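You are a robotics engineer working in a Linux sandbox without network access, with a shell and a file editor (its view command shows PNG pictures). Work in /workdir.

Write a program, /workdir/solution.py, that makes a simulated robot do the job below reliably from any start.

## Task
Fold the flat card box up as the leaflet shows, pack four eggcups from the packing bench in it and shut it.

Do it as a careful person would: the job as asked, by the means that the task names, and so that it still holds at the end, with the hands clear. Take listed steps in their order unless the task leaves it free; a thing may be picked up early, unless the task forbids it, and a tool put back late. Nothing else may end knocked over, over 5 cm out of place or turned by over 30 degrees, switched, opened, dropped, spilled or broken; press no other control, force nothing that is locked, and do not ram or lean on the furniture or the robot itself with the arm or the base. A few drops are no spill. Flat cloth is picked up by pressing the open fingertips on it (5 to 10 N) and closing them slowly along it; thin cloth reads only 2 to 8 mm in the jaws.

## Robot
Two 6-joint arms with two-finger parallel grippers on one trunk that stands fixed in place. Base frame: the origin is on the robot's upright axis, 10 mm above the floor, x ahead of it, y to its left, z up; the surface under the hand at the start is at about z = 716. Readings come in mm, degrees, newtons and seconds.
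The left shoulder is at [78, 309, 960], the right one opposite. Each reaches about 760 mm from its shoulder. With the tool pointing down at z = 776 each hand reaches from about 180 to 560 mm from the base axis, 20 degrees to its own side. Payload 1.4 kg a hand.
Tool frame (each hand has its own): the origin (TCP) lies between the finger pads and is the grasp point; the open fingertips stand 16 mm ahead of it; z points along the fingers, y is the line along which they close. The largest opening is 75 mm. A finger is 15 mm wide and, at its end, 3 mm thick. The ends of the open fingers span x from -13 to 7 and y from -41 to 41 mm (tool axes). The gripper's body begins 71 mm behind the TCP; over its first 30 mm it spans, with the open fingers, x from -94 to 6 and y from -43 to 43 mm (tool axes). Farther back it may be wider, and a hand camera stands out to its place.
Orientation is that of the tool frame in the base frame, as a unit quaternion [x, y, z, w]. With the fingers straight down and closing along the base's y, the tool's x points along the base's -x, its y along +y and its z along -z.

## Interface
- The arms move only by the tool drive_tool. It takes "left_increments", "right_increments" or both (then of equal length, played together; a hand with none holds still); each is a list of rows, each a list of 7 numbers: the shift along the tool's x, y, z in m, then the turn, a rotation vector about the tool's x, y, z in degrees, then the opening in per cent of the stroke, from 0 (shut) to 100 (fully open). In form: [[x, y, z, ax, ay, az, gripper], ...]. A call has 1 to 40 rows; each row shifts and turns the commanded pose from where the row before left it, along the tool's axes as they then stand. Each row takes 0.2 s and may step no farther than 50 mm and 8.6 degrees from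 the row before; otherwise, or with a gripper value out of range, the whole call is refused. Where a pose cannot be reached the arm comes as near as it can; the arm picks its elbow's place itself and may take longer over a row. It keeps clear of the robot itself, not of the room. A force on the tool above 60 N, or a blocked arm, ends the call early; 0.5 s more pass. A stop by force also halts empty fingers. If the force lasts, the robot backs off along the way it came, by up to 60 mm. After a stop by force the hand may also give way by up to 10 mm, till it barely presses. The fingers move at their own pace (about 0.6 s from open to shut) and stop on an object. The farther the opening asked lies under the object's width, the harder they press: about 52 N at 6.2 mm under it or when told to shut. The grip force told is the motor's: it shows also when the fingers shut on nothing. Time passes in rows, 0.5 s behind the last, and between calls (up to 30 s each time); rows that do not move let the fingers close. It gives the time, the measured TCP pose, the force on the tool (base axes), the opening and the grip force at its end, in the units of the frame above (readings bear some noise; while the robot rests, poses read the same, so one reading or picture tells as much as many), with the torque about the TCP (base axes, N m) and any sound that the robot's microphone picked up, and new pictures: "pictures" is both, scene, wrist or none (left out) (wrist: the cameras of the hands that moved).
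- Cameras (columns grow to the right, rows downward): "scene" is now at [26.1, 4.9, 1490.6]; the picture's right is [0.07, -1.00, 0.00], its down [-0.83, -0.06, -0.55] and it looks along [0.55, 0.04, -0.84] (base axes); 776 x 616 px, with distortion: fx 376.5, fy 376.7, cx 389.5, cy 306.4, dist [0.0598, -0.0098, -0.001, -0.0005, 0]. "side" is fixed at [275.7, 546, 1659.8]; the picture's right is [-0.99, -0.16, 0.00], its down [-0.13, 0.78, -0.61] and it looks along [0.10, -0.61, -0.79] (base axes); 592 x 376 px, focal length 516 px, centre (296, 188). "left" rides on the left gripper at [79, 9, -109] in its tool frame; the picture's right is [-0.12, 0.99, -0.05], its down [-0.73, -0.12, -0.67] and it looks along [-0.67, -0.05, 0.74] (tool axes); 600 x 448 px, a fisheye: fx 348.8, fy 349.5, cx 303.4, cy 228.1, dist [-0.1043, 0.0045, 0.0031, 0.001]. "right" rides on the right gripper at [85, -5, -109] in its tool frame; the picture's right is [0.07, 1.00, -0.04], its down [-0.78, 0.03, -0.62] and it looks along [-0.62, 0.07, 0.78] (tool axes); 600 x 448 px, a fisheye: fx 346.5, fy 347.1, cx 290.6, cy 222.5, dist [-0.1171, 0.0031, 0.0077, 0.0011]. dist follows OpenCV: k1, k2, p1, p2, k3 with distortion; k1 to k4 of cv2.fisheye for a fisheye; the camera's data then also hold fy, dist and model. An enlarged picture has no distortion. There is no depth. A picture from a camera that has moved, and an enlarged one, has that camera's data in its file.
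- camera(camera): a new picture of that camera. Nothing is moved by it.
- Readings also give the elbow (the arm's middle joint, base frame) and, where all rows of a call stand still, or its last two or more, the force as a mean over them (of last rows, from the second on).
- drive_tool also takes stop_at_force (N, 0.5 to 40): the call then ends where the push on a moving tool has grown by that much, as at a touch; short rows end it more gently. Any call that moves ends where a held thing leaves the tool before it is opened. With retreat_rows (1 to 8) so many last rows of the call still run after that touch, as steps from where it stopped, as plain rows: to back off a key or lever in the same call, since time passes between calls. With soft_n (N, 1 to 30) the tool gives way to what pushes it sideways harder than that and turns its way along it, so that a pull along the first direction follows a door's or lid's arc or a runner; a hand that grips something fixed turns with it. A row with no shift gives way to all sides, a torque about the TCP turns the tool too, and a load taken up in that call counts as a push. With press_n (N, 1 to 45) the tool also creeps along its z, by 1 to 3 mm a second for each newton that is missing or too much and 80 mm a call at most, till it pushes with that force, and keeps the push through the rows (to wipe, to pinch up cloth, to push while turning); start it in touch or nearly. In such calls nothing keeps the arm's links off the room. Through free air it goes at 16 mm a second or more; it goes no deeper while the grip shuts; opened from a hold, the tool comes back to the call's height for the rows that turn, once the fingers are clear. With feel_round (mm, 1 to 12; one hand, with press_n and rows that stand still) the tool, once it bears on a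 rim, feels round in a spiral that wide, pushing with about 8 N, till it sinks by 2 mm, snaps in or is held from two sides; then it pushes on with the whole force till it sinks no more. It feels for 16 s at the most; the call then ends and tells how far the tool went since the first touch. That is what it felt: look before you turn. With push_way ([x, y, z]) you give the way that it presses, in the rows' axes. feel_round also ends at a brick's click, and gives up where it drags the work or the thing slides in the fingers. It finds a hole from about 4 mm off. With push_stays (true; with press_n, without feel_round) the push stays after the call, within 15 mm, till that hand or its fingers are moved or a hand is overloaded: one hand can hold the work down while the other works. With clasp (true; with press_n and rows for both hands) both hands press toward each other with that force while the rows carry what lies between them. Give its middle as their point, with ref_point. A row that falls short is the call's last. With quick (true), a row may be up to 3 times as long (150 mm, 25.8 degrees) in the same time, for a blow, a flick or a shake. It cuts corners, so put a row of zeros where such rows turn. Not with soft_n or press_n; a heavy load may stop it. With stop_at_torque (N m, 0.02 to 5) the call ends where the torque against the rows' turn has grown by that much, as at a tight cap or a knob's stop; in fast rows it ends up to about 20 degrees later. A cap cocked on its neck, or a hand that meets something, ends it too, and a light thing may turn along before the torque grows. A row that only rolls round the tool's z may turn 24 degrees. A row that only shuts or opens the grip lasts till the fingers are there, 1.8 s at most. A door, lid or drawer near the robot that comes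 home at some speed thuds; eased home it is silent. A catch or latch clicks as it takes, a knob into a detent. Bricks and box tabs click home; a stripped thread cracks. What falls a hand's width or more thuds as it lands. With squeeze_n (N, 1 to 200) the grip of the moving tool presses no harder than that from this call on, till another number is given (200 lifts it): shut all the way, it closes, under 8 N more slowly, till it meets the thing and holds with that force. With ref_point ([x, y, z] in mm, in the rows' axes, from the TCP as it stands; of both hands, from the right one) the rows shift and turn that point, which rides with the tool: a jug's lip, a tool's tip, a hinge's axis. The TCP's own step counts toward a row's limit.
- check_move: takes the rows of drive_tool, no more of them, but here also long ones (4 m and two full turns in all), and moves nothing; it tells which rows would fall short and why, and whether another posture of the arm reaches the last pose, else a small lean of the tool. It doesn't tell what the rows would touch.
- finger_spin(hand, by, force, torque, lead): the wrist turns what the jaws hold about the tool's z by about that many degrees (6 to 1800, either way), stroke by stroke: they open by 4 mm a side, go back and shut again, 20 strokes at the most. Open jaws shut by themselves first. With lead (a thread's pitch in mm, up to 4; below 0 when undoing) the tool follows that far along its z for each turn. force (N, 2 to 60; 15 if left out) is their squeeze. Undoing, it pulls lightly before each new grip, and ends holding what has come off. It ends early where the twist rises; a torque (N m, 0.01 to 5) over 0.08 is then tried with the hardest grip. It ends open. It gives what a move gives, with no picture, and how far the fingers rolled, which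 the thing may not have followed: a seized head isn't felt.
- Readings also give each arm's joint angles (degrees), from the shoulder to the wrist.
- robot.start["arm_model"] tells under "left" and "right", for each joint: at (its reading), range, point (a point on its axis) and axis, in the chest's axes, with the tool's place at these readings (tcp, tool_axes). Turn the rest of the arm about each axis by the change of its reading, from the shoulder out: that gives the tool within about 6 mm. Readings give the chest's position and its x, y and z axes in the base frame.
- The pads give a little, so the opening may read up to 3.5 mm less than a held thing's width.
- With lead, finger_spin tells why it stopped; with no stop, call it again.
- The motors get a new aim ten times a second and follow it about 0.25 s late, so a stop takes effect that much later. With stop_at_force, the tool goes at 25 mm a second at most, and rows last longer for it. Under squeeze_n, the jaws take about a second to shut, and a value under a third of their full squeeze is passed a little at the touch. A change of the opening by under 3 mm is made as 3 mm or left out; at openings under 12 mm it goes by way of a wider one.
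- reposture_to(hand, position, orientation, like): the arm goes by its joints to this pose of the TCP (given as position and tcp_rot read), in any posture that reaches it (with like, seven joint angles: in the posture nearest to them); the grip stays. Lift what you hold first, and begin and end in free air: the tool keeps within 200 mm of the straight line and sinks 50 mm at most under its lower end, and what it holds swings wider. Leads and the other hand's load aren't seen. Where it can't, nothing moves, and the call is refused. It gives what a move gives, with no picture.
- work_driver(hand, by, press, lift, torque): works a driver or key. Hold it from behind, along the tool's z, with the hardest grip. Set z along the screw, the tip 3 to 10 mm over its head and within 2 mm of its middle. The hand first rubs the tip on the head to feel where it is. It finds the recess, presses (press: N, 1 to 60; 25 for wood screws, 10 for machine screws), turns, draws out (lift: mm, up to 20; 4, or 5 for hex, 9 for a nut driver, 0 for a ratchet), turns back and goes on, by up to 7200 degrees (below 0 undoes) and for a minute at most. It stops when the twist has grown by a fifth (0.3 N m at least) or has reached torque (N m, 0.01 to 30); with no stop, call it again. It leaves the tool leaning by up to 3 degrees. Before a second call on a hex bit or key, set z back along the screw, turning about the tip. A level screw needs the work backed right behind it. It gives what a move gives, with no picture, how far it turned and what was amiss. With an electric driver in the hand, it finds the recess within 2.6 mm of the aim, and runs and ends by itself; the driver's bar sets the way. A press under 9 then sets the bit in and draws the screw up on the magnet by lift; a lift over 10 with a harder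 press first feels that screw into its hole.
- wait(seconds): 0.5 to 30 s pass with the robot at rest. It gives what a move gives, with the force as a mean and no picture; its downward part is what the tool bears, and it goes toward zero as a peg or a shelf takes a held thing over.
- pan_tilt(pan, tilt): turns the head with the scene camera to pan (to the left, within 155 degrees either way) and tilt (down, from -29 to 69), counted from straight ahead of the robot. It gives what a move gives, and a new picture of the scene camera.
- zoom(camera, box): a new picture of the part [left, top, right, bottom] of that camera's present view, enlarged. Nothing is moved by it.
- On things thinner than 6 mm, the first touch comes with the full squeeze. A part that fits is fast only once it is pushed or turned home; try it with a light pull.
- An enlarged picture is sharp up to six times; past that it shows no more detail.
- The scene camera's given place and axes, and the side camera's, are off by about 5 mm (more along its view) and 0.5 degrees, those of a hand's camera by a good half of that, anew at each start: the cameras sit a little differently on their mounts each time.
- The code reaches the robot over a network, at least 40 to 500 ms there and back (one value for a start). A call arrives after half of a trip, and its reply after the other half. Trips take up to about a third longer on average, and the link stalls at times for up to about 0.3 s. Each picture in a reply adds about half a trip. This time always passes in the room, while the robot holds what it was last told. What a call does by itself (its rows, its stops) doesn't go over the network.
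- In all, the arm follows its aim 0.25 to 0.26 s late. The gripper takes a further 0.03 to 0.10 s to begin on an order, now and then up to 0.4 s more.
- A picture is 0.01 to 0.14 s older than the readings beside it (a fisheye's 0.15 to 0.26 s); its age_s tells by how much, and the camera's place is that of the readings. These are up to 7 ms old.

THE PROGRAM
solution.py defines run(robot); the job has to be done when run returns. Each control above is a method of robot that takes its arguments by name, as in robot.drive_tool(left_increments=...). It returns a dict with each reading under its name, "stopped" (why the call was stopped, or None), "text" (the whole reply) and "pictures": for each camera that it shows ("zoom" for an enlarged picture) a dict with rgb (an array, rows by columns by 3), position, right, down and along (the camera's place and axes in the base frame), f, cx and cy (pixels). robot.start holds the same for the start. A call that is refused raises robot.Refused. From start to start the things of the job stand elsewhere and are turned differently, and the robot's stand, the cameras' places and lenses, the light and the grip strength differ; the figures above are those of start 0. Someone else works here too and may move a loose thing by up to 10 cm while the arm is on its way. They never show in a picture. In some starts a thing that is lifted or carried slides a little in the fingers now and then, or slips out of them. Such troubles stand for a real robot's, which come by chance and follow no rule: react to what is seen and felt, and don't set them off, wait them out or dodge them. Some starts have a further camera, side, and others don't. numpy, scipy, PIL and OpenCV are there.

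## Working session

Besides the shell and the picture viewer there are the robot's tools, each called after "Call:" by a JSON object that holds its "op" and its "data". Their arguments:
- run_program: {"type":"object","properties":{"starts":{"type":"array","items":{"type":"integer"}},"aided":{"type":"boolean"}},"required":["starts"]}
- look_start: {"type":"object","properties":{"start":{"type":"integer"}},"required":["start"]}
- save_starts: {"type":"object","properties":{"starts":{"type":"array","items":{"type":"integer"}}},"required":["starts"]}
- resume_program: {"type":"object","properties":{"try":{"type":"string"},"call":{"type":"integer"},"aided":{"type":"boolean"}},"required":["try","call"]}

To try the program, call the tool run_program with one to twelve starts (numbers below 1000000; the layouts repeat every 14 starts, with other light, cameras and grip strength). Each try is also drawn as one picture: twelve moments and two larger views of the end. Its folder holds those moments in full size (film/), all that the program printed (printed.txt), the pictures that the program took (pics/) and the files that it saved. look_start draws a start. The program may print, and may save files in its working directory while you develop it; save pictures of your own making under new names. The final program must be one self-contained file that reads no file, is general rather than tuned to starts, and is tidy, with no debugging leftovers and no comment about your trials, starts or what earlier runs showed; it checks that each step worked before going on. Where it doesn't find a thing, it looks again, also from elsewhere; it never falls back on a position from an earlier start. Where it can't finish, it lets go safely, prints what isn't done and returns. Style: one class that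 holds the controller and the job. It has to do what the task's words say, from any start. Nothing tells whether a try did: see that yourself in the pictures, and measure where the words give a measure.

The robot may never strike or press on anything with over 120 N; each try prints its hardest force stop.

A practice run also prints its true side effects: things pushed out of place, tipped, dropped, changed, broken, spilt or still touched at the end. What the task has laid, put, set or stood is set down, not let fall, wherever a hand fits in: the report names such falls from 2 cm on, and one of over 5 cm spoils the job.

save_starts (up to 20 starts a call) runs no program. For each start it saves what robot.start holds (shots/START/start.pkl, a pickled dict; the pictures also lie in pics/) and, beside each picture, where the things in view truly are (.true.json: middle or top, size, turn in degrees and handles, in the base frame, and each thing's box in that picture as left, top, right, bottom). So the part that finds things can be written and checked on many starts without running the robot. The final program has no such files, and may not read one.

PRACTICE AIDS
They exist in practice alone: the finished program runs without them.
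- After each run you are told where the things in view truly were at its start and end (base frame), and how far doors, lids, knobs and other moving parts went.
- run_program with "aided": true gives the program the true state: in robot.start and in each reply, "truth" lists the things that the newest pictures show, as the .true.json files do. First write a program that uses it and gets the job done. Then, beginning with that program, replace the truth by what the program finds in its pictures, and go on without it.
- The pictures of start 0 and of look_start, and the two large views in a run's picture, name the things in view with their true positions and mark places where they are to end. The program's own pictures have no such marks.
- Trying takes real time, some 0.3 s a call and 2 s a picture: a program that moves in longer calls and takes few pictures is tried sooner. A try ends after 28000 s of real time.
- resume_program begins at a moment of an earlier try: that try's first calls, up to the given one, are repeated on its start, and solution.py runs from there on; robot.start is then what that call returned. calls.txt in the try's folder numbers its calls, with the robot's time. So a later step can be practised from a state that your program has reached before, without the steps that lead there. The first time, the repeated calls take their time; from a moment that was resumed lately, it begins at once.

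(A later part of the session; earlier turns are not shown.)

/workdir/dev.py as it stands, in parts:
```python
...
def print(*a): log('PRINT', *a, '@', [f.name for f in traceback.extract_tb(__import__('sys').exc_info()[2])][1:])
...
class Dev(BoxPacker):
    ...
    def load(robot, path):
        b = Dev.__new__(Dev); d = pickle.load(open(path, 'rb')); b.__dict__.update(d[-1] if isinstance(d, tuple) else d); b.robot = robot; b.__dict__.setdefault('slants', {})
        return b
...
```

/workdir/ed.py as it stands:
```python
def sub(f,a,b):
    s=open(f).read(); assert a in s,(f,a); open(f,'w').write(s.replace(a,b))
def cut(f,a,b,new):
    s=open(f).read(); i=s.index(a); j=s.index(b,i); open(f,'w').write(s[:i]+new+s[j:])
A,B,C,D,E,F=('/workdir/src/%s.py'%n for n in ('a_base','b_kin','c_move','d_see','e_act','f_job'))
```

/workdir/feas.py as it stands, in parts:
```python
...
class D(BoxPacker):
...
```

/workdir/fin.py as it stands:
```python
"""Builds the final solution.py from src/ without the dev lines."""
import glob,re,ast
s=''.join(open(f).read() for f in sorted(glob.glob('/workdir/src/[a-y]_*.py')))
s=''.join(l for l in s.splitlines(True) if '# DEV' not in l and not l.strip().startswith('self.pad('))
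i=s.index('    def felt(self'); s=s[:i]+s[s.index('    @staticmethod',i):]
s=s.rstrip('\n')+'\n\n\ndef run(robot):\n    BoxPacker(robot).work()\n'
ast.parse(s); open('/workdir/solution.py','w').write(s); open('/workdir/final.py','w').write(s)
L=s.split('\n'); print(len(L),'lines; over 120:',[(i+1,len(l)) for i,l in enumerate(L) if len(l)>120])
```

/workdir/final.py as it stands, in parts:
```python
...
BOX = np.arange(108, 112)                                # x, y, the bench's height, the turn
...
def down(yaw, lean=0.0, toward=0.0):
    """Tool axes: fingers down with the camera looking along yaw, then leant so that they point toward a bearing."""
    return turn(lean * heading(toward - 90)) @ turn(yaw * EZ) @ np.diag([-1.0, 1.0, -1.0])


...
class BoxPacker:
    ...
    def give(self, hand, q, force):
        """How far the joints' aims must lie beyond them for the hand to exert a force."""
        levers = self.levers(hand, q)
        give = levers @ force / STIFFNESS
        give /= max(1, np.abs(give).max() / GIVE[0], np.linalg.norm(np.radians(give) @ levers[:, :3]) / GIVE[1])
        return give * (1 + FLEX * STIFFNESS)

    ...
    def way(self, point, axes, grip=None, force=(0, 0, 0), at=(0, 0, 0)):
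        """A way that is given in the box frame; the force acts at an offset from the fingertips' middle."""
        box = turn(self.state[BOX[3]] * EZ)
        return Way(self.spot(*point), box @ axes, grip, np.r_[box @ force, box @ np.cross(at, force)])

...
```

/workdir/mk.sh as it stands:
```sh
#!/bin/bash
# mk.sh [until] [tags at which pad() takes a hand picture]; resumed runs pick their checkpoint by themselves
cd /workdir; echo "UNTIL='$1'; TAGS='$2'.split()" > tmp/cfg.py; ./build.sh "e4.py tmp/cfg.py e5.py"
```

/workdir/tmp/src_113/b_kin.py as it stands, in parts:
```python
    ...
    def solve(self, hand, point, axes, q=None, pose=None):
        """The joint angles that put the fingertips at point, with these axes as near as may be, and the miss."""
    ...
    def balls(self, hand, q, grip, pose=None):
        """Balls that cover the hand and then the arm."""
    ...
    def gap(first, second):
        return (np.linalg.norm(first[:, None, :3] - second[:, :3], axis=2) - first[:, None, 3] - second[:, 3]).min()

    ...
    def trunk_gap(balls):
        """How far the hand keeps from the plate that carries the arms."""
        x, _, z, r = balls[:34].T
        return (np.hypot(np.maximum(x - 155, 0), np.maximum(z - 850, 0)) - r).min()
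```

```bash
cd /workdir && ./mk.sh && grep -n "def balls" -A22 src/b_kin.py && cat > tmp/w6.py <<'EOF'
import os,sys,glob
sys.path.insert(0,'/workdir')
from feas import *
for f in ('113_start214','110_start201','113_start223'):
    d=pickle.load(open('/workdir/runs/%s/ck_tuck_ears.pkl'%f,'rb')); b=D.__new__(D); b.__dict__.update(d); wall=84
    def B(h,w,aim):
        q=b.solve(h,w.point,w.axes)[0]
        return b.balls(h,q+aim*b.give(h,q,w.force),w.grip)
    print(f,b.state[BOX].round())
    for sx,px,rx in ((-35,20,0),(-25,20,0),(-15,20,0),(-15,40,0),(-10,45,0),(0,55,0),(-35,20,-15),(-25,30,-10),(-25,30,-20)):
        stop=lambda y,z,push,press: b.way((sx,wall+y,z),down(-15,55,75),0,(0,push,-press))
        rim=lambda z,push,press: b.way((rx,wall-3,z),down(62,10,-28),0,(0,-.7*push,-press))
        pin=lambda z,g: b.way((px,83.5,z),down(0,10,0),g,(0,-4,-5))
        print(' ',sx,px,rx,'pinch',[round(b.gap(B('left',pin(z,g),a),B('right',stop(*s),a))) for z,g,s in ((25,8,(-7,17,3,0)),(25,8,(-7,6,5.5,9.5)),(25,26,(-7,6,1.5,9.5))) for a in (0,1)],
          'rim',[round(b.gap(B('left',rim(55,8,p),a),B('right',stop(-5,10,8,0),a))) for p in (11,46) for a in (0,1)],'trunk',[round(b.trunk_gap(B('left',rim(55,8,46),a))) for a in (0,1)])
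EOF
./py tmp/w6.py
```

```text
118:    def balls(self, hand, q, grip, pose=None):
119-        """Balls that cover the hand and then the arm."""
120-        tcp, axes, points, pivots, _ = self.chain(hand, q)
121-        tcp, axes = pose or (tcp, axes)
122-        tool = self.tool_balls(grip)
123-        tool[:, :3] = tcp + tool[:, :3] @ axes.T
124-        neck = tcp + axes @ [-44, 0, -206]
125-        ahead = pivots[4] * np.sign(pivots[4] @ (points[4] - neck))
126-        above = np.cross(unit(points[3] - points[2]), pivots[2])
127-        arm = [(*neck + 30 * ahead, 36), (*neck + 65 * ahead, 40), (*(points[3] + points[4]) / 2, 36)]
128-        arm += [(*points[3] + t * (points[2] + 60 * above - points[3]), 43) for t in np.linspace(0, 1, 8)]
129-        arm += [(*points[2] + t * (points[1] - points[2]), 48) for t in np.linspace(0, 1, 7)]
130-        return np.vstack([tool, arm])
131-
132-    @staticmethod
133-    def gap(first, second):
134-        return (np.linalg.norm(first[:, None, :3] - second[:, :3], axis=2) - first[:, None, 3] - second[:, 3]).min()
135-
136-    @staticmethod
137-    def trunk_gap(balls):
138-        """How far the hand keeps from the plate that carries the arms."""
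139-        x, _, z, r = balls[:34].T
140-        return (np.hypot(np.maximum(x - 155, 0), np.maximum(z - 850, 0)) - r).min()
113_start214 [402. -12. 720.  -2.]
  -35 20 0 pinch [21, -5, 27, 33, 27, 40] rim [34, -9, 34, 8] trunk [163, 85]
  -25 20 0 pinch [18, -8, 24, 32, 24, 38] rim [31, -11, 31, 6] trunk [163, 85]
  -15 20 0 pinch [16, -11, 22, 30, 20, 36] rim [30, -10, 30, 5] trunk [163, 85]
  -15 40 0 pinch [21, -6, 26, 32, 26, 39] rim [30, -10, 30, 5] trunk [163, 85]
  -10 45 0 pinch [21, -6, 26, 32, 26, 39] rim [29, -11, 29, 6] trunk [163, 85]
  0 55 0 pinch [21, -7, 26, 31, 26, 38] rim [27, -8, 27, 8] trunk [163, 85]
  -35 20 -15 pinch [21, -5, 27, 33, 27, 40] rim [30, -8, 30, 5] trunk [149, 73]
  -25 30 -10 pinch [21, -5, 27, 33, 27, 39] rim [30, -10, 30, 5] trunk [154, 77]
  -25 30 -20 pinch [21, -5, 27, 33, 27, 39] rim [28, -10, 28, 6] trunk [144, 69]
110_start201 [364. -21. 718.   0.]
  -35 20 0 pinch [23, 0, 29, 33, 27, 38] rim [37, -3, 37, 37] trunk [131, 37]
  -25 20 0 pinch [22, -1, 28, 30, 22, 34] rim [34, -9, 34, 38] trunk [131, 37]
  -15 20 0 pinch [21, -4, 23, 27, 15, 32] rim [32, -5, 32, 41] trunk [131, 37]
  -15 40 0 pinch [24, 0, 30, 33, 28, 38] rim [32, -5, 32, 41] trunk [131, 37]
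  -10 45 0 pinch [24, 0, 30, 33, 28, 38] rim [30, -3, 30, 43] trunk [131, 37]
  0 55 0 pinch [24, -1, 30, 33, 28, 38] rim [29, 3, 29, 46] trunk [131, 37]
  -35 20 -15 pinch [23, 0, 29, 33, 27, 38] rim [33, -7, 33, 42] trunk [117, 23]
  -25 30 -10 pinch [24, 0, 30, 33, 28, 38] rim [32, -6, 32, 43] trunk [122, 28]
  -25 30 -20 pinch [24, 0, 30, 33, 28, 38] rim [29, 0, 29, 48] trunk [113, 18]
113_start223 [395. -12. 733.  -2.]
  -35 20 0 pinch [17, -7, 22, 32, 22, 38] rim [27, -15, 27, 10] trunk [167, 76]
  -25 20 0 pinch [14, -12, 19, 31, 19, 36] rim [24, -14, 24, 10] trunk [167, 76]
  -15 20 0 pinch [13, -14, 18, 26, 14, 32] rim [22, -15, 22, 12] trunk [167, 76]
  -15 40 0 pinch [17, -8, 22, 31, 22, 37] rim [22, -15, 22, 12] trunk [167, 76]
  -10 45 0 pinch [17, -8, 22, 31, 22, 37] rim [21, -16, 21, 13] trunk [167, 76]
  0 55 0 pinch [17, -9, 22, 30, 22, 37] rim [18, -9, 18, 16] trunk [167, 76]
  -35 20 -15 pinch [17, -7, 22, 32, 22, 38] rim [22, -15, 22, 10] trunk [153, 64]
  -25 30 -10 pinch [17, -8, 22, 31, 22, 37] rim [22, -14, 22, 11] trunk [158, 68]
  -25 30 -20 pinch [17, -8, 22, 31, 22, 37] rim [19, -12, 19, 13] trunk [148, 59]
```

```bash
cd /workdir && ./py -c "
from ed import *
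sub(E,'''            return self.way((0, wall - 3, z), down(62, 10, -28), 0, (0, -0.7 * push, -press))
''','''            x = max(-25, 350 - self.state[BOX[0]])                       # in line with the stop, but off the trunk
            return self.way((x, wall - 3, z), down(62, 10, -28), 0, (0, -0.7 * push, -press))
''')" && python3 fin.py && ./mk.sh && ./py feas.py 398,-5,0 370,-5,0
```

```text
1685 lines; over 120: []
398.0 -5.0 0.0 prise:AIM24 prise:-1t prise:AIM12 view:AIM26 view:AIM25 hold:1x
370.0 -5.0 0.0 prise:-4t prise:AIM2 prise:AIM27 prise:-4t prise:AIM5 hold:1x
```

Call:
{"op": "run_program", "data": {"starts": [214,217,172,201,228,229,230,231,232,233,234,237], "aided": true}}

```text
start 214: the program ran to its end; ended at 1712 s after 635 calls; force stops 0; side effects: none; picture: runs/114_start214/film.png
truly, at the start (base frame, mm): flat card box middle [351.0, -161.0, 718.0], turned 171.0 degrees; eggcup middle [532.0, 34.0, 735.0], turned -174.0 degrees; flat card box inside top [351.0, -163.0, 720.0], turned 171.0 degrees; eggcup middle [316.0, 134.0, 735.0], turned 69.0 degrees; eggcup middle [448.0, 103.0, 735.0], turned 138.0 degrees; eggcup middle [262.0, 31.0, 735.0], turned -32.0 degrees; flat card box back wall middle [334.0, -272.0, 718.0], turned to -0.0 degrees (shut 90.0, open 0.0); flat card box left side middle [457.0, -178.0, 718.0], turned to -0.0 degrees (shut 90.0, open 0.0); flat card box right side middle [245.0, -144.0, 718.0], turned to -0.0 degrees (shut 90.0, open 0.0); flat card box front wall middle [369.0, -50.0, 718.0], turned to -0.0 degrees (shut 90.0, open 0.0); flat card box left back ear middle [440.0, -288.0, 718.0], turned to 0.0 degrees (shut 90.0, open 0.0); flat card box right back ear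 middle [228.0, -255.0, 718.0], turned to 0.0 degrees (shut 90.0, open 0.0); flat card box wall top middle [373.0, -22.0, 718.0], turned to -0.0 degrees (shut 90.0, open 0.0); flat card box left front ear middle [474.0, -66.0, 718.0], turned to -0.0 degrees (shut 90.0, open 0.0); flat card box right front ear middle [263.0, -33.0, 718.0], turned to -0.0 degrees (shut 90.0, open 0.0); flat card box inner wall middle [377.0, 7.0, 718.0], turned to -0.0 degrees (shut 90.0, open 0.0)
truly, at the end (base frame, mm): flat card box middle [388.0, -11.0, 718.0], turned 179.0 degrees; eggcup middle [427.0, 20.0, 738.0], turned -140.0 degrees; flat card box inside top [388.0, -13.0, 720.0], turned 179.0 degrees; eggcup middle [354.0, -48.0, 738.0], turned 101.0 degrees; eggcup middle [358.0, 20.0, 738.0], turned 15.0 degrees; paperweight middle [307.0, 731.0, 763.0], turned -19.0 degrees; folded green t-shirt middle [267.0, 758.0, 746.0]; folded green t-shirt middle [271.0, 751.0, 726.0]; saucer middle [519.0, 743.0, 729.0], turned -32.0 degrees
truly, parts that move: flat card box back wall turns from 90 (shut) to 0 (open) degrees: -0 at the start, -1 to 90.5 on the way, 87.7 at the end; flat card box left side turns from 90 (shut) to 0 (open) degrees: -0 at the start, -0 to 153.9 on the way, 89.3 at the end; flat card box right side turns from 90 (shut) to 0 (open) degrees: -0 at the start, -0 to 157.8 on the way, 89.7 at the end; flat card box front wall turns from 90 (shut) to 0 (open) degrees: -0 at the start, -0.1 to 90.6 on the way, 89.4 at the end; flat card box left back ear turns from 90 (shut) to 0 (open) degrees: 0 at the start, -55.8 to 146.8 on the way, 89.5 at the end; flat card box right back ear turns from 90 (shut) to 0 (open) degrees: 0 at the start, -68.5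 to 148.6 on the way, 89.5 at the end; flat card box wall top turns from 90 (shut) to 0 (open) degrees: -0 at the start, -0 to 89.7 on the way, 88.2 at the end; flat card box left front ear turns from 90 (shut) to 0 (open) degrees: -0 at the start, -52.5 to 145.5 on the way, 89.6 at the end

start 217: the program ran to its end; ended at 1784 s after 620 calls; force stops 0; side effects: none; picture: runs/114_start217/film.png
truly, at the start (base frame, mm): flat card box middle [410.0, -264.0, 732.0], turned -178.0 degrees; eggcup middle [476.0, -15.0, 748.0], turned 152.0 degrees; flat card box inside top [410.0, -265.0, 733.0], turned -178.0 degrees; eggcup middle [283.0, -34.0, 748.0], turned 6.0 degrees; eggcup middle [377.0, 135.0, 748.0], turned 31.0 degrees; eggcup middle [589.0, 118.0, 748.0], turned -136.0 degrees; flat card box right front ear middle [299.0, -156.0, 732.0], turned to -0.0 degrees (shut 90.0, open 0.0); flat card box right side middle [303.0, -268.0, 732.0], turned to -0.0 degrees (shut 90.0, open 0.0); flat card box front wall middle [405.0, -151.0, 732.0], turned to -0.0 degrees (shut 90.0, open 0.0); flat card box wall top middle [404.0, -122.0, 732.0], turned to -0.0 degrees (shut 90.0, open 0.0); flat card box inner wall middle [403.0, -94.0, 732.0], turned to -0.0 degrees (shut 90.0, open 0.0); flat card box right back ear middle [308.0, -380.0, 732.0], turned to 0.0 degrees (shut 90.0, open 0.0); flat card box left front ear middle [512.0, -147.0, 732.0], turned to -0.0 degrees (shut 90.0, open 0.0); flat card box back wall middle [415.0, -376.0, 732.0], turned to -0.0 degrees (shut 90.0, open 0.0); flat card box left side middle [517.0, -259.0, 732.0], turned to -0.0 degrees (shut 90.0, open 0.0); flat card box left back ear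 middle [522.0, -371.0, 732.0], turned to 0.0 degrees (shut 90.0, open 0.0)
truly, at the end (base frame, mm): flat card box middle [383.0, -9.0, 732.0], turned 179.0 degrees; eggcup middle [426.0, 21.0, 751.0], turned -175.0 degrees; flat card box inside top [383.0, -11.0, 733.0], turned 179.0 degrees; eggcup middle [344.0, -46.0, 751.0], turned 48.0 degrees; eggcup middle [352.0, 19.0, 751.0], turned 70.0 degrees; eggcup middle [421.0, -45.0, 751.0], turned -118.0 degrees; paperweight middle [295.0, 743.0, 777.0], turned 3.0 degrees; folded green t-shirt middle [248.0, 757.0, 759.0]; folded green t-shirt middle [254.0, 752.0, 740.0]; saucer middle [523.0, 752.0, 743.0], turned 12.0 degrees
truly, parts that move: flat card box right front ear turns from 90 (shut) to 0 (open) degrees: -0 at the start, -71.3 to 147.2 on the way, 89.6 at the end; flat card box right side turns from 90 (shut) to 0 (open) degrees: -0 at the start, -0 to 158.6 on the way, 89.7 at the end; flat card box front wall turns from 90 (shut) to 0 (open) degrees: -0 at the start, -0.1 to 90.6 on the way, 89.4 at the end; flat card box wall top turns from 90 (shut) to 0 (open) degrees: -0 at the start, -0 to 90 on the way, 88.4 at the end; flat card box inner wall turns from 90 (shut) to 0 (open) degrees: -0 at the start, -0 to 132.7 on the way, 90.8 at the end; flat card box right back ear turns from 90 (shut) to 0 (open) degrees: 0 at the start, -71.2 to 147.1 on the way, 89.5 at the end; flat card box left front ear turns from 90 (shut) to 0 (open) degrees: -0 at the start, -54.7 to 148.4 on the way, 89.6 at the end; flat card box back wall turns from 90 (shut) to 0 (open) degrees: -0 at the start, -0.9 to 90.5 on the way, 87.7 at the end

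start 172: the program ran to its end; ended at 1583 s after 594 calls; force stops 0; side effects: none; picture: runs/114_start172/film.png
truly, at the start (base frame, mm): flat card box middle [351.0, -161.0, 718.0], turned 171.0 degrees; eggcup middle [532.0, 34.0, 735.0], turned -174.0 degrees; flat card box inside top [351.0, -163.0, 720.0], turned 171.0 degrees; eggcup middle [316.0, 134.0, 735.0], turned 69.0 degrees; eggcup middle [448.0, 103.0, 735.0], turned 138.0 degrees; eggcup middle [262.0, 31.0, 735.0], turned -32.0 degrees; flat card box right side middle [245.0, -144.0, 718.0], turned to -0.0 degrees (shut 90.0, open 0.0); flat card box front wall middle [369.0, -50.0, 718.0], turned to -0.0 degrees (shut 90.0, open 0.0); flat card box right front ear middle [263.0, -33.0, 718.0], turned to -0.0 degrees (shut 90.0, open 0.0); flat card box wall top middle [373.0, -22.0, 718.0], turned to -0.0 degrees (shut 90.0, open 0.0); flat card box back wall middle [334.0, -272.0, 718.0], turned to -0.0 degrees (shut 90.0, open 0.0); flat card box right back ear middle [228.0, -255.0, 718.0], turned to 0.0 degrees (shut 90.0, open 0.0); flat card box inner wall middle [377.0, 7.0, 718.0], turned to -0.0 degrees (shut 90.0, open 0.0); flat card box left side middle [457.0, -178.0, 718.0], turned to -0.0 degrees (shut 90.0, open 0.0); flat card box left front ear middle [474.0, -66.0, 718.0], turned to -0.0 degrees (shut 90.0, open 0.0); flat card box left back ear middle [440.0, -288.0, 718.0], turned to 0.0 degrees (shut 90.0, open 0.0)
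truly, at the end (base frame, mm): flat card box middle [386.0, 1.0, 718.0], turned -179.0 degrees; eggcup middle [422.0, 33.0, 738.0], turned -143.0 degrees; flat card box inside top [386.0, -1.0, 720.0], turned -179.0 degrees; eggcup middle [427.0, -35.0, 738.0], turned 168.0 degrees; eggcup middle [351.0, 30.0, 738.0], turned 101.0 degrees; eggcup middle [351.0, -39.0, 738.0], turned 13.0 degrees; paperweight middle [307.0, 731.0, 763.0], turned -19.0 degrees; folded green t-shirt middle [267.0, 758.0, 746.0]; folded green t-shirt middle [271.0, 751.0, 726.0]; saucer middle [519.0, 743.0, 729.0], turned -32.0 degrees
truly, parts that move: flat card box right side turns from 90 (shut) to 0 (open) degrees: -0 at the start, -0 to 157.9 on the way, 89.7 at the end; flat card box front wall turns from 90 (shut) to 0 (open) degrees: -0 at the start, -0.1 to 90.6 on the way, 89.4 at the end; flat card box right front ear turns from 90 (shut) to 0 (open) degrees: -0 at the start, -68.8 to 145.5 on the way, 89.6 at the end; flat card box wall top turns from 90 (shut) to 0 (open) degrees: -0 at the start, -0 to 89.7 on the way, 87.9 at the end; flat card box back wall turns from 90 (shut) to 0 (open) degrees: -0 at the start, -0.5 to 90.5 on the way, 87.7 at the end; flat card box right back ear turns from 90 (shut) to 0 (open) degrees: 0 at the start, -68.8 to 144 on the way, 89.4 at the end; flat card box inner wall turns from 90 (shut) to 0 (open) degrees: -0 at the start, -0 to 128.9 on the way, 91.3 at the end; flat card box left side turns from 90 (shut) to 0 (open) degrees: -0 at the start, -0 to 149.1 on the way, 89.1 at the end

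start 201: the program ran to its end; ended at 2212 s after 829 calls; force stops 0; side effects: none; picture: runs/114_start201/film.png
truly, at the start (base frame, mm): flat card box middle [358.0, -174.0, 717.0], turned -148.0 degrees; eggcup middle [311.0, 59.0, 733.0], turned -15.0 degrees; flat card box inside top [359.0, -175.0, 718.0], turned -148.0 degrees; eggcup middle [422.0, 51.0, 733.0], turned 126.0 degrees; eggcup middle [281.0, 148.0, 733.0], turned 67.0 degrees; eggcup middle [370.0, 160.0, 733.0], turned -125.0 degrees; flat card box left side middle [449.0, -117.0, 717.0], turned to -0.0 degrees (shut 90.0, open 0.0); flat card box front wall middle [299.0, -78.0, 717.0], turned to -0.0 degrees (shut 90.0, open 0.0); flat card box left front ear middle [390.0, -22.0, 717.0], turned to -0.0 degrees (shut 90.0, open 0.0); flat card box wall top middle [284.0, -54.0, 717.0], turned to -0.0 degrees (shut 90.0, open 0.0); flat card box inner wall middle [269.0, -29.0, 717.0], turned to -0.0 degrees (shut 90.0, open 0.0); flat card box right side middle [267.0, -230.0, 717.0], turned to 0.0 degrees (shut 90.0, open 0.0); flat card box back wall middle [417.0, -269.0, 717.0], turned to -0.0 degrees (shut 90.0, open 0.0); flat card box left back ear middle [508.0, -212.0, 717.0], turned to 0.0 degrees (shut 90.0, open 0.0); flat card box right front ear middle [208.0, -134.0, 717.0], turned to -0.0 degrees (shut 90.0, open 0.0); flat card box right back ear middle [326.0, -325.0, 717.0], turned to 0.0 degrees (shut 90.0, open 0.0)
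truly, at the end (base frame, mm): flat card box middle [368.0, -5.0, 717.0], turned 179.0 degrees; eggcup middle [406.0, 25.0, 736.0], turned 159.0 degrees; flat card box inside top [368.0, -7.0, 718.0], turned 179.0 degrees; eggcup middle [405.0, -43.0, 736.0], turned -95.0 degrees; eggcup middle [334.0, -41.0, 736.0], turned 27.0 degrees; eggcup middle [334.0, 25.0, 736.0], turned 157.0 degrees; paperweight middle [193.0, 787.0, 761.0], turned 21.0 degrees; folded green t-shirt middle [143.0, 785.0, 745.0]; folded green t-shirt middle [151.0, 783.0, 725.0]; saucer middle [428.0, 740.0, 728.0], turned 53.0 degrees
truly, parts that move: flat card box left side turns from 90 (shut) to 0 (open) degrees: -0 at the start, -0 to 153.6 on the way, 89.2 at the end; flat card box front wall turns from 90 (shut) to 0 (open) degrees: -0 at the start, -0.1 to 90.6 on the way, 89.4 at the end; flat card box left front ear turns from 90 (shut) to 0 (open) degrees: -0 at the start, -51.2 to 147.6 on the way, 89.6 at the end; flat card box wall top turns from 90 (shut) to 0 (open) degrees: -0 at the start, -0 to 88.4 on the way, 86.8 at the end; flat card box inner wall turns from 90 (shut) to 0 (open) degrees: -0 at the start, -0 to 129.9 on the way, 92.3 at the end; flat card box right side turns from 90 (shut) to 0 (open) degrees: 0 at the start, 0 to 158.7 on the way, 89.6 at the end; flat card box back wall turns from 90 (shut) to 0 (open) degrees: -0 at the start, -1.3 to 90.5 on the way, 88.2 at the end; flat card box left back ear turns from 90 (shut) to 0 (open) degrees: 0 at the start, -54.9 to 147.5 on the way, 89.5 at the end

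start 228: the program ran to its end; ended at 1626 s after 603 calls; force stops 0; side effects: none; picture: runs/114_start228/film.png
truly, at the start (base frame, mm): flat card box middle [351.0, -161.0, 718.0], turned 171.0 degrees; eggcup middle [532.0, 34.0, 735.0], turned -174.0 degrees; flat card box inside top [351.0, -163.0, 720.0], turned 171.0 degrees; eggcup middle [316.0, 134.0, 735.0], turned 69.0 degrees; eggcup middle [448.0, 103.0, 735.0], turned 138.0 degrees; eggcup middle [262.0, 31.0, 735.0], turned -32.0 degrees; flat card box right side middle [245.0, -144.0, 718.0], turned to -0.0 degrees (shut 90.0, open 0.0); flat card box inner wall middle [377.0, 7.0, 718.0], turned to -0.0 degrees (shut 90.0, open 0.0); flat card box wall top middle [373.0, -22.0, 718.0], turned to -0.0 degrees (shut 90.0, open 0.0); flat card box right front ear middle [263.0, -33.0, 718.0], turned to -0.0 degrees (shut 90.0, open 0.0); flat card box right back ear middle [228.0, -255.0, 718.0], turned to 0.0 degrees (shut 90.0, open 0.0); flat card box back wall middle [334.0, -272.0, 718.0], turned to -0.0 degrees (shut 90.0, open 0.0); flat card box front wall middle [369.0, -50.0, 718.0], turned to -0.0 degrees (shut 90.0, open 0.0); flat card box left side middle [457.0, -178.0, 718.0], turned to -0.0 degrees (shut 90.0, open 0.0); flat card box left back ear middle [440.0, -288.0, 718.0], turned to 0.0 degrees (shut 90.0, open 0.0); flat card box left front ear middle [474.0, -66.0, 718.0], turned to -0.0 degrees (shut 90.0, open 0.0)
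truly, at the end (base frame, mm): flat card box middle [394.0, -2.0, 718.0], turned -179.0 degrees; eggcup middle [432.0, 29.0, 738.0], turned -144.0 degrees; flat card box inside top [394.0, -4.0, 720.0], turned -179.0 degrees; eggcup middle [430.0, -41.0, 738.0], turned 167.0 degrees; eggcup middle [359.0, 26.0, 738.0], turned 102.0 degrees; eggcup middle [359.0, -42.0, 738.0], turned 27.0 degrees; paperweight middle [307.0, 731.0, 763.0], turned -19.0 degrees; folded green t-shirt middle [267.0, 758.0, 746.0]; folded green t-shirt middle [271.0, 751.0, 726.0]; saucer middle [519.0, 743.0, 729.0], turned -32.0 degrees
truly, parts that move: flat card box right side turns from 90 (shut) to 0 (open) degrees: -0 at the start, -0 to 158.1 on the way, 89.7 at the end; flat card box inner wall turns from 90 (shut) to 0 (open) degrees: -0 at the start, -0 to 128 on the way, 93.6 at the end; flat card box wall top turns from 90 (shut) to 0 (open) degrees: -0 at the start, -0 to 86.6 on the way, 85.5 at the end; flat card box right front ear turns from 90 (shut) to 0 (open) degrees: -0 at the start, -69.5 to 147.5 on the way, 89.6 at the end; flat card box right back ear turns from 90 (shut) to 0 (open) degrees: 0 at the start, -69.5 to 148.4 on the way, 89.5 at the end; flat card box back wall turns from 90 (shut) to 0 (open) degrees: -0 at the start, -0.9 to 90.5 on the way, 87.8 at the end; flat card box front wall turns from 90 (shut) to 0 (open) degrees: -0 at the start, -0.1 to 90.6 on the way, 89.5 at the end; flat card box left side turns from 90 (shut) to 0 (open) degrees: -0 at the start, -0 to 154.5 on the way, 89.1 at the end

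start 229: the program ran to its end; ended at 1561 s after 618 calls; force stops 0; side effects: none; picture: runs/114_start229/film.png
truly, at the start (base frame, mm): flat card box middle [358.0, -174.0, 717.0], turned -148.0 degrees; eggcup middle [311.0, 59.0, 733.0], turned -15.0 degrees; flat card box inside top [359.0, -175.0, 718.0], turned -148.0 degrees; eggcup middle [422.0, 51.0, 733.0], turned 126.0 degrees; eggcup middle [281.0, 148.0, 733.0], turned 67.0 degrees; eggcup middle [370.0, 160.0, 733.0], turned -125.0 degrees; flat card box left side middle [449.0, -117.0, 717.0], turned to -0.0 degrees (shut 90.0, open 0.0); flat card box back wall middle [417.0, -269.0, 717.0], turned to -0.0 degrees (shut 90.0, open 0.0); flat card box front wall middle [299.0, -78.0, 717.0], turned to -0.0 degrees (shut 90.0, open 0.0); flat card box right side middle [267.0, -230.0, 717.0], turned to 0.0 degrees (shut 90.0, open 0.0); flat card box left back ear middle [508.0, -212.0, 717.0], turned to 0.0 degrees (shut 90.0, open 0.0); flat card box left front ear middle [390.0, -22.0, 717.0], turned to -0.0 degrees (shut 90.0, open 0.0); flat card box wall top middle [284.0, -54.0, 717.0], turned to -0.0 degrees (shut 90.0, open 0.0); flat card box right back ear middle [326.0, -325.0, 717.0], turned to 0.0 degrees (shut 90.0, open 0.0); flat card box right front ear middle [208.0, -134.0, 717.0], turned to -0.0 degrees (shut 90.0, open 0.0); flat card box inner wall middle [269.0, -29.0, 717.0], turned to -0.0 degrees (shut 90.0, open 0.0)
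truly, at the end (base frame, mm): flat card box middle [384.0, -14.0, 717.0], turned 178.0 degrees; eggcup middle [427.0, 18.0, 736.0], turned 158.0 degrees; flat card box inside top [383.0, -16.0, 718.0], turned 178.0 degrees; eggcup middle [422.0, -50.0, 736.0], turned -78.0 degrees; eggcup middle [349.0, -49.0, 736.0], turned 32.0 degrees; eggcup middle [352.0, 19.0, 736.0], turned 143.0 degrees; paperweight middle [193.0, 787.0, 761.0], turned 21.0 degrees; folded green t-shirt middle [143.0, 785.0, 745.0]; folded green t-shirt middle [151.0, 783.0, 725.0]; saucer middle [428.0, 740.0, 728.0], turned 53.0 degrees
truly, parts that move: flat card box left side turns from 90 (shut) to 0 (open) degrees: -0 at the start, -0 to 146.8 on the way, 89.1 at the end; flat card box back wall turns from 90 (shut) to 0 (open) degrees: -0 at the start, -0.4 to 90.5 on the way, 87.7 at the end; flat card box front wall turns from 90 (shut) to 0 (open) degrees: -0 at the start, -0.1 to 90.6 on the way, 89.5 at the end; flat card box right side turns from 90 (shut) to 0 (open) degrees: 0 at the start, 0 to 158.4 on the way, 89.7 at the end; flat card box left back ear turns from 90 (shut) to 0 (open) degrees: 0 at the start, -27.9 to 160.1 on the way, 89.5 at the end; flat card box left front ear turns from 90 (shut) to 0 (open) degrees: -0 at the start, -27.9 to 148.8 on the way, 89.6 at the end; flat card box wall top turns from 90 (shut) to 0 (open) degrees: -0 at the start, -0 to 86.5 on the way, 85 at the end; flat card box right back ear turns from 90 (shut) to 0 (open) degrees: 0 at the start, -70.6 to 148.5 on the way, 89.5 at the end

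start 230: the program ran to its end; ended at 1538 s after 599 calls; force stops 0; side effects: none; picture: runs/114_start230/film.png
truly, at the start (base frame, mm): flat card box middle [439.0, -276.0, 720.0], turned -158.0 degrees; eggcup middle [508.0, -35.0, 735.0], turned 118.0 degrees; flat card box inside top [439.0, -278.0, 722.0], turned -158.0 degrees; eggcup middle [390.0, 91.0, 735.0], turned 72.0 degrees; eggcup middle [507.0, 83.0, 735.0], turned -160.0 degrees; eggcup middle [368.0, -44.0, 735.0], turned -20.0 degrees; flat card box right front ear middle [297.0, -213.0, 720.0], turned to -0.0 degrees (shut 90.0, open 0.0); flat card box front wall middle [396.0, -172.0, 720.0], turned to -0.0 degrees (shut 90.0, open 0.0); flat card box wall top middle [385.0, -146.0, 720.0], turned to -0.0 degrees (shut 90.0, open 0.0); flat card box right side middle [339.0, -317.0, 720.0], turned to -0.0 degrees (shut 90.0, open 0.0); flat card box inner wall middle [374.0, -119.0, 720.0], turned to -0.0 degrees (shut 90.0, open 0.0); flat card box left front ear middle [495.0, -131.0, 720.0], turned to -0.0 degrees (shut 90.0, open 0.0); flat card box right back ear middle [382.0, -420.0, 720.0], turned to 0.0 degrees (shut 90.0, open 0.0); flat card box left side middle [538.0, -235.0, 720.0], turned to -0.0 degrees (shut 90.0, open 0.0); flat card box back wall middle [481.0, -380.0, 720.0], turned to -0.0 degrees (shut 90.0, open 0.0); flat card box left back ear middle [580.0, -339.0, 720.0], turned to 0.0 degrees (shut 90.0, open 0.0)
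truly, at the end (base frame, mm): flat card box middle [387.0, -15.0, 720.0], turned 178.0 degrees; eggcup middle [429.0, 17.0, 738.0], turned 154.0 degrees; eggcup middle [426.0, -52.0, 738.0], turned -143.0 degrees; eggcup middle [355.0, 20.0, 738.0], turned 43.0 degrees; paperweight middle [355.0, 709.0, 765.0], turned -6.0 degrees; folded green t-shirt middle [309.0, 727.0, 748.0]; folded green t-shirt middle [315.0, 721.0, 728.0]
truly, parts that move: flat card box right front ear turns from 90 (shut) to 0 (open) degrees: -0 at the start, -69.1 to 149.9 on the way, 89.6 at the end; flat card box front wall turns from 90 (shut) to 0 (open) degrees: -0 at the start, -0.1 to 90.6 on the way, 89.5 at the end; flat card box wall top turns from 90 (shut) to 0 (open) degrees: -0 at the start, -0.6 to 85.1 on the way, 83.9 at the end; flat card box right side turns from 90 (shut) to 0 (open) degrees: -0 at the start, -0 to 158 on the way, 89.7 at the end; flat card box inner wall turns from 90 (shut) to 0 (open) degrees: -0 at the start, -0.1 to 127.9 on the way, 95.3 at the end; flat card box left front ear turns from 90 (shut) to 0 (open) degrees: -0 at the start, -30.3 to 150.3 on the way, 89.6 at the end; flat card box right back ear turns from 90 (shut) to 0 (open) degrees: 0 at the start, -69.1 to 147.9 on the way, 89.6 at the end; flat card box left side turns from 90 (shut) to 0 (open) degrees: -0 at the start, -0 to 147.4 on the way, 88.9 at the end

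start 231: the program ran to its end; ended at 1594 s after 610 calls; force stops 0; side effects: none; picture: runs/114_start231/film.png
truly, at the start (base frame, mm): flat card box middle [410.0, -264.0, 732.0], turned -178.0 degrees; eggcup middle [476.0, -15.0, 748.0], turned 152.0 degrees; flat card box inside top [410.0, -265.0, 733.0], turned -178.0 degrees; eggcup middle [283.0, -34.0, 748.0], turned 6.0 degrees; eggcup middle [377.0, 135.0, 748.0], turned 31.0 degrees; eggcup middle [589.0, 118.0, 748.0], turned -136.0 degrees; flat card box right side middle [303.0, -268.0, 732.0], turned to -0.0 degrees (shut 90.0, open 0.0); flat card box right front ear middle [299.0, -156.0, 732.0], turned to -0.0 degrees (shut 90.0, open 0.0); flat card box front wall middle [405.0, -151.0, 732.0], turned to -0.0 degrees (shut 90.0, open 0.0); flat card box wall top middle [404.0, -122.0, 732.0], turned to -0.0 degrees (shut 90.0, open 0.0); flat card box right back ear middle [308.0, -380.0, 732.0], turned to 0.0 degrees (shut 90.0, open 0.0); flat card box inner wall middle [403.0, -94.0, 732.0], turned to -0.0 degrees (shut 90.0, open 0.0); flat card box back wall middle [415.0, -376.0, 732.0], turned to -0.0 degrees (shut 90.0, open 0.0); flat card box left side middle [517.0, -259.0, 732.0], turned to -0.0 degrees (shut 90.0, open 0.0); flat card box left front ear middle [512.0, -147.0, 732.0], turned to -0.0 degrees (shut 90.0, open 0.0); flat card box left back ear middle [522.0, -371.0, 732.0], turned to 0.0 degrees (shut 90.0, open 0.0)
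truly, at the end (base frame, mm): flat card box middle [395.0, 1.0, 732.0], turned -180.0 degrees; eggcup middle [362.0, -36.0, 751.0], turned -177.0 degrees; flat card box inside top [395.0, -1.0, 733.0], turned -180.0 degrees; eggcup middle [433.0, 32.0, 751.0], turned 61.0 degrees; eggcup middle [360.0, 31.0, 751.0], turned 67.0 degrees; eggcup middle [434.0, -37.0, 751.0], turned -121.0 degrees; paperweight middle [295.0, 743.0, 777.0], turned 3.0 degrees; folded green t-shirt middle [248.0, 757.0, 759.0]; folded green t-shirt middle [254.0, 752.0, 740.0]; saucer middle [523.0, 752.0, 743.0], turned 12.0 degrees
truly, parts that move: flat card box right side turns from 90 (shut) to 0 (open) degrees: -0 at the start, -0 to 158.1 on the way, 89.7 at the end; flat card box right front ear turns from 90 (shut) to 0 (open) degrees: -0 at the start, -69.6 to 149.2 on the way, 89.6 at the end; flat card box front wall turns from 90 (shut) to 0 (open) degrees: -0 at the start, -0.1 to 90.6 on the way, 89.4 at the end; flat card box wall top turns from 90 (shut) to 0 (open) degrees: -0 at the start, -0 to 89.1 on the way, 87.6 at the end; flat card box right back ear turns from 90 (shut) to 0 (open) degrees: 0 at the start, -69.5 to 149.9 on the way, 89.5 at the end; flat card box inner wall turns from 90 (shut) to 0 (open) degrees: -0 at the start, -0 to 124.7 on the way, 91.6 at the end; flat card box back wall turns from 90 (shut) to 0 (open) degrees: -0 at the start, -1.2 to 90.5 on the way, 88.3 at the end; flat card box left side turns from 90 (shut) to 0 (open) degrees: -0 at the start, -0 to 149 on the way, 89.2 at the end

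start 232: the program ran to its end; ended at 1604 s after 615 calls; force stops 0; side effects: none; picture: runs/114_start232/film.png
truly, at the start (base frame, mm): flat card box middle [409.0, -245.0, 728.0], turned 153.0 degrees; eggcup middle [378.0, 153.0, 743.0], turned 60.0 degrees; flat card box inside top [409.0, -247.0, 729.0], turned 153.0 degrees; eggcup middle [514.0, 126.0, 743.0], turned -157.0 degrees; eggcup middle [514.0, 28.0, 743.0], turned 123.0 degrees; eggcup middle [370.0, -7.0, 743.0], turned -33.0 degrees; flat card box right side middle [314.0, -197.0, 728.0], turned to -0.0 degrees (shut 90.0, open 0.0); flat card box right front ear middle [364.0, -97.0, 728.0], turned to -0.0 degrees (shut 90.0, open 0.0); flat card box right back ear middle [264.0, -297.0, 728.0], turned to 0.0 degrees (shut 90.0, open 0.0); flat card box front wall middle [460.0, -145.0, 728.0], turned to -0.0 degrees (shut 90.0, open 0.0); flat card box back wall middle [359.0, -346.0, 728.0], turned to -0.0 degrees (shut 90.0, open 0.0); flat card box wall top middle [473.0, -119.0, 728.0], turned to -0.0 degrees (shut 90.0, open 0.0); flat card box inner wall middle [486.0, -94.0, 728.0], turned to -0.0 degrees (shut 90.0, open 0.0); flat card box left side middle [505.0, -293.0, 728.0], turned to -0.0 degrees (shut 90.0, open 0.0); flat card box left front ear middle [556.0, -193.0, 728.0], turned to -0.0 degrees (shut 90.0, open 0.0); flat card box left back ear middle [455.0, -393.0, 728.0], turned to 0.0 degrees (shut 90.0, open 0.0)
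truly, at the end (base frame, mm): flat card box middle [396.0, 12.0, 728.0], turned 177.0 degrees; eggcup middle [363.0, -25.0, 746.0], turned -141.0 degrees; flat card box inside top [396.0, 10.0, 729.0], turned 177.0 degrees; eggcup middle [437.0, 39.0, 746.0], turned 155.0 degrees; eggcup middle [432.0, -29.0, 746.0], turned 121.0 degrees; eggcup middle [366.0, 45.0, 746.0], turned 42.0 degrees; folded green t-shirt middle [347.0, 727.0, 756.0]; paperweight middle [395.0, 716.0, 772.0], turned 2.0 degrees; folded green t-shirt middle [354.0, 722.0, 736.0]
truly, parts that move: flat card box right side turns from 90 (shut) to 0 (open) degrees: -0 at the start, -0 to 158.2 on the way, 89.6 at the end; flat card box right front ear turns from 90 (shut) to 0 (open) degrees: -0 at the start, -69.7 to 147.6 on the way, 89.6 at the end; flat card box right back ear turns from 90 (shut) to 0 (open) degrees: 0 at the start, -69.6 to 148.5 on the way, 89.5 at the end; flat card box front wall turns from 90 (shut) to 0 (open) degrees: -0 at the start, -0.1 to 90.6 on the way, 89.5 at the end; flat card box back wall turns from 90 (shut) to 0 (open) degrees: -0 at the start, -0.9 to 90.5 on the way, 88.3 at the end; flat card box wall top turns from 90 (shut) to 0 (open) degrees: -0 at the start, -0 to 86.6 on the way, 85.1 at the end; flat card box inner wall turns from 90 (shut) to 0 (open) degrees: -0 at the start, -0 to 125.6 on the way, 94 at the end; flat card box left side turns from 90 (shut) to 0 (open) degrees: -0 at the start, -0 to 146.8 on the way, 89.1 at the end

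start 233: the program ran to its end; ended at 1826 s after 653 calls; force stops 0; side effects: none; picture: runs/114_start233/film.png
truly, at the start (base frame, mm): flat card box middle [366.0, -256.0, 732.0], turned -177.0 degrees; eggcup middle [470.0, 59.0, 748.0], turned 102.0 degrees; flat card box inside top [366.0, -257.0, 734.0], turned -177.0 degrees; eggcup middle [374.0, 110.0, 748.0], turned 97.0 degrees; eggcup middle [466.0, 178.0, 748.0], turned 179.0 degrees; eggcup middle [345.0, 48.0, 748.0], turned -1.0 degrees; flat card box right front ear middle [254.0, -149.0, 732.0], turned to -0.0 degrees (shut 90.0, open 0.0); flat card box wall top middle [359.0, -115.0, 732.0], turned to -0.0 degrees (shut 90.0, open 0.0); flat card box front wall middle [361.0, -144.0, 732.0], turned to -0.0 degrees (shut 90.0, open 0.0); flat card box inner wall middle [358.0, -86.0, 732.0], turned to -0.0 degrees (shut 90.0, open 0.0); flat card box right side middle [259.0, -261.0, 732.0], turned to -0.0 degrees (shut 90.0, open 0.0); flat card box left front ear middle [468.0, -138.0, 732.0], turned to -0.0 degrees (shut 90.0, open 0.0); flat card box left side middle [473.0, -250.0, 732.0], turned to -0.0 degrees (shut 90.0, open 0.0); flat card box right back ear middle [265.0, -373.0, 732.0], turned to 0.0 degrees (shut 90.0, open 0.0); flat card box back wall middle [372.0, -368.0, 732.0], turned to -0.0 degrees (shut 90.0, open 0.0); flat card box left back ear middle [479.0, -362.0, 732.0], turned to 0.0 degrees (shut 90.0, open 0.0)
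truly, at the end (base frame, mm): flat card box middle [402.0, -1.0, 732.0], turned -180.0 degrees; eggcup middle [441.0, -39.0, 751.0], turned 134.0 degrees; flat card box inside top [402.0, -3.0, 734.0], turned -180.0 degrees; eggcup middle [367.0, 28.0, 751.0], turned -165.0 degrees; eggcup middle [443.0, 27.0, 751.0], turned 127.0 degrees; eggcup middle [369.0, -40.0, 751.0], turned 45.0 degrees; folded green t-shirt middle [301.0, 755.0, 760.0]; paperweight middle [348.0, 741.0, 777.0], turned -1.0 degrees; folded green t-shirt middle [307.0, 750.0, 740.0]
truly, parts that move: flat card box right front ear turns from 90 (shut) to 0 (open) degrees: -0 at the start, -71.9 to 149.1 on the way, 89.6 at the end; flat card box wall top turns from 90 (shut) to 0 (open) degrees: -0 at the start, -0.4 to 88.4 on the way, 87 at the end; flat card box front wall turns from 90 (shut) to 0 (open) degrees: -0 at the start, -0.2 to 90.6 on the way, 89.4 at the end; flat card box inner wall turns from 90 (shut) to 0 (open) degrees: -0 at the start, -0.1 to 122.7 on the way, 92.2 at the end; flat card box right side turns from 90 (shut) to 0 (open) degrees: -0 at the start, -0 to 158.8 on the way, 89.7 at the end; flat card box left front ear turns from 90 (shut) to 0 (open) degrees: -0 at the start, -27.9 to 148.2 on the way, 89.6 at the end; flat card box left side turns from 90 (shut) to 0 (open) degrees: -0 at the start, -0 to 146.7 on the way, 89.1 at the end; flat card box right back ear turns from 90 (shut) to 0 (open) degrees: 0 at the start, -71.9 to 145.5 on the way, 89.5 at the end

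start 234: the program ran to its end; ended at 1790 s after 664 calls; force stops 0; side effects: none; picture: runs/114_start234/film.png
truly, at the start (base frame, mm): flat card box middle [518.0, -193.0, 729.0], turned 147.0 degrees; eggcup middle [341.0, 7.0, 745.0], turned -51.0 degrees; flat card box inside top [517.0, -194.0, 730.0], turned 147.0 degrees; eggcup middle [386.0, 183.0, 745.0], turned 73.0 degrees; eggcup middle [398.0, 111.0, 745.0], turned -124.0 degrees; eggcup middle [501.0, 56.0, 745.0], turned 161.0 degrees; flat card box right back ear middle [368.0, -230.0, 729.0], turned to 0.0 degrees (shut 90.0, open 0.0); flat card box right side middle [428.0, -135.0, 729.0], turned to -0.0 degrees (shut 90.0, open 0.0); flat card box right lid wing middle [317.0, -329.0, 729.0], turned to 0.0 degrees (shut 90.0, open 0.0); flat card box back wall middle [458.0, -288.0, 729.0], turned to -0.0 degrees (shut 90.0, open 0.0); flat card box lid middle [400.0, -378.0, 729.0], turned to 0.0 degrees (shut 90.0, open 0.0); flat card box right front ear middle [488.0, -40.0, 729.0], turned to -0.0 degrees (shut 90.0, open 0.0); flat card box front wall middle [578.0, -98.0, 729.0], turned to -0.0 degrees (shut 90.0, open 0.0); flat card box left back ear middle [548.0, -345.0, 729.0], turned to 0.0 degrees (shut 90.0, open 0.0); flat card box left side middle [609.0, -250.0, 729.0], turned to -0.0 degrees (shut 90.0, open 0.0); flat card box lid flap middle [345.0, -464.0, 729.0], turned to 0.0 degrees (shut 90.0, open 0.0)
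truly, at the end (base frame, mm): flat card box middle [411.0, -2.0, 729.0], turned 178.0 degrees; eggcup middle [441.0, -40.0, 748.0], turned -153.0 degrees; flat card box inside top [411.0, -4.0, 730.0], turned 178.0 degrees; eggcup middle [452.0, 29.0, 748.0], turned -94.0 degrees; eggcup middle [377.0, 33.0, 748.0], turned 88.0 degrees; eggcup middle [378.0, -35.0, 748.0], turned -6.0 degrees; folded green t-shirt middle [274.0, 749.0, 757.0]; paperweight middle [323.0, 753.0, 774.0], turned 21.0 degrees; folded green t-shirt middle [282.0, 746.0, 737.0]
truly, parts that move: flat card box right back ear turns from 90 (shut) to 0 (open) degrees: 0 at the start, -68.9 to 146.4 on the way, 90 at the end; flat card box right side turns from 90 (shut) to 0 (open) degrees: -0 at the start, -0 to 158.1 on the way, 89.5 at the end; flat card box right lid wing turns from 90 (shut) to 0 (open) degrees: 0 at the start, 0 to 172 on the way, 95.1 at the end; flat card box back wall turns from 90 (shut) to 0 (open) degrees: -0 at the start, -0.8 to 90.5 on the way, 90.5 at the end; flat card box lid turns from 90 (shut) to 0 (open) degrees: 0 at the start, -2.7 to 92.1 on the way, 92.1 at the end; flat card box right front ear turns from 90 (shut) to 0 (open) degrees: -0 at the start, -69 to 146.3 on the way, 89.6 at the end; flat card box front wall turns from 90 (shut) to 0 (open) degrees: -0 at the start, -0.1 to 90.6 on the way, 89.6 at the end; flat card box left back ear turns from 90 (shut) to 0 (open) degrees: 0 at the start, -30.1 to 143.5 on the way, 90 at the end

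start 237: the program ran to its end; ended at 1895 s after 746 calls; force stops 0; side effects: none; picture: runs/114_start237/film.png
truly, at the start (base frame, mm): flat card box middle [487.0, -184.0, 732.0], turned -170.0 degrees; eggcup middle [511.0, 118.0, 747.0], turned 149.0 degrees; flat card box inside top [487.0, -185.0, 733.0], turned -170.0 degrees; eggcup middle [407.0, 168.0, 747.0], turned 98.0 degrees; eggcup middle [422.0, 57.0, 747.0], turned 38.0 degrees; eggcup middle [669.0, 100.0, 747.0], turned -159.0 degrees; flat card box right front ear middle [362.0, -92.0, 732.0], turned to -0.0 degrees (shut 90.0, open 0.0); flat card box right side middle [381.0, -203.0, 732.0], turned to 0.0 degrees (shut 90.0, open 0.0); flat card box front wall middle [467.0, -73.0, 732.0], turned to -0.0 degrees (shut 90.0, open 0.0); flat card box wall top middle [462.0, -45.0, 732.0], turned to -0.0 degrees (shut 90.0, open 0.0); flat card box inner wall middle [457.0, -17.0, 732.0], turned to -0.0 degrees (shut 90.0, open 0.0); flat card box right back ear middle [401.0, -313.0, 732.0], turned to 0.0 degrees (shut 90.0, open 0.0); flat card box left front ear middle [572.0, -54.0, 732.0], turned to -0.0 degrees (shut 90.0, open 0.0); flat card box back wall middle [507.0, -294.0, 732.0], turned to -0.0 degrees (shut 90.0, open 0.0); flat card box left side middle [592.0, -165.0, 732.0], turned to -0.0 degrees (shut 90.0, open 0.0); flat card box left back ear middle [612.0, -275.0, 732.0], turned to 0.0 degrees (shut 90.0, open 0.0)
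truly, at the end (base frame, mm): flat card box middle [435.0, -9.0, 732.0], turned -180.0 degrees; eggcup middle [478.0, -47.0, 750.0], turned -113.0 degrees; flat card box inside top [435.0, -11.0, 733.0], turned -180.0 degrees; eggcup middle [405.0, -46.0, 750.0], turned 165.0 degrees; eggcup middle [477.0, 23.0, 750.0], turned 83.0 degrees; eggcup middle [401.0, 21.0, 750.0], turned 128.0 degrees; paperweight middle [418.0, 745.0, 776.0], turned -36.0 degrees; folded green t-shirt middle [389.0, 785.0, 760.0]; folded green t-shirt middle [391.0, 776.0, 740.0]
truly, parts that move: flat card box right front ear turns from 90 (shut) to 0 (open) degrees: -0 at the start, -69.9 to 147.2 on the way, 89.6 at the end; flat card box right side turns from 90 (shut) to 0 (open) degrees: 0 at the start, 0 to 158.2 on the way, 91.2 at the end; flat card box front wall turns from 90 (shut) to 0 (open) degrees: -0 at the start, -0.1 to 90.6 on the way, 89.5 at the end; flat card box wall top turns from 90 (shut) to 0 (open) degrees: -0 at the start, -0.2 to 88.6 on the way, 86.8 at the end; flat card box inner wall turns from 90 (shut) to 0 (open) degrees: -0 at the start, -0 to 124.7 on the way, 92.4 at the end; flat card box right back ear turns from 90 (shut) to 0 (open) degrees: 0 at the start, -69.8 to 152.9 on the way, 89.5 at the end; flat card box left front ear turns from 90 (shut) to 0 (open) degrees: -0 at the start, -27.9 to 147.7 on the way, 89.6 at the end; flat card box back wall turns from 90 (shut) to 0 (open) degrees: -0 at the start, -1.2 to 90.5 on the way, 87.7 at the end
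```

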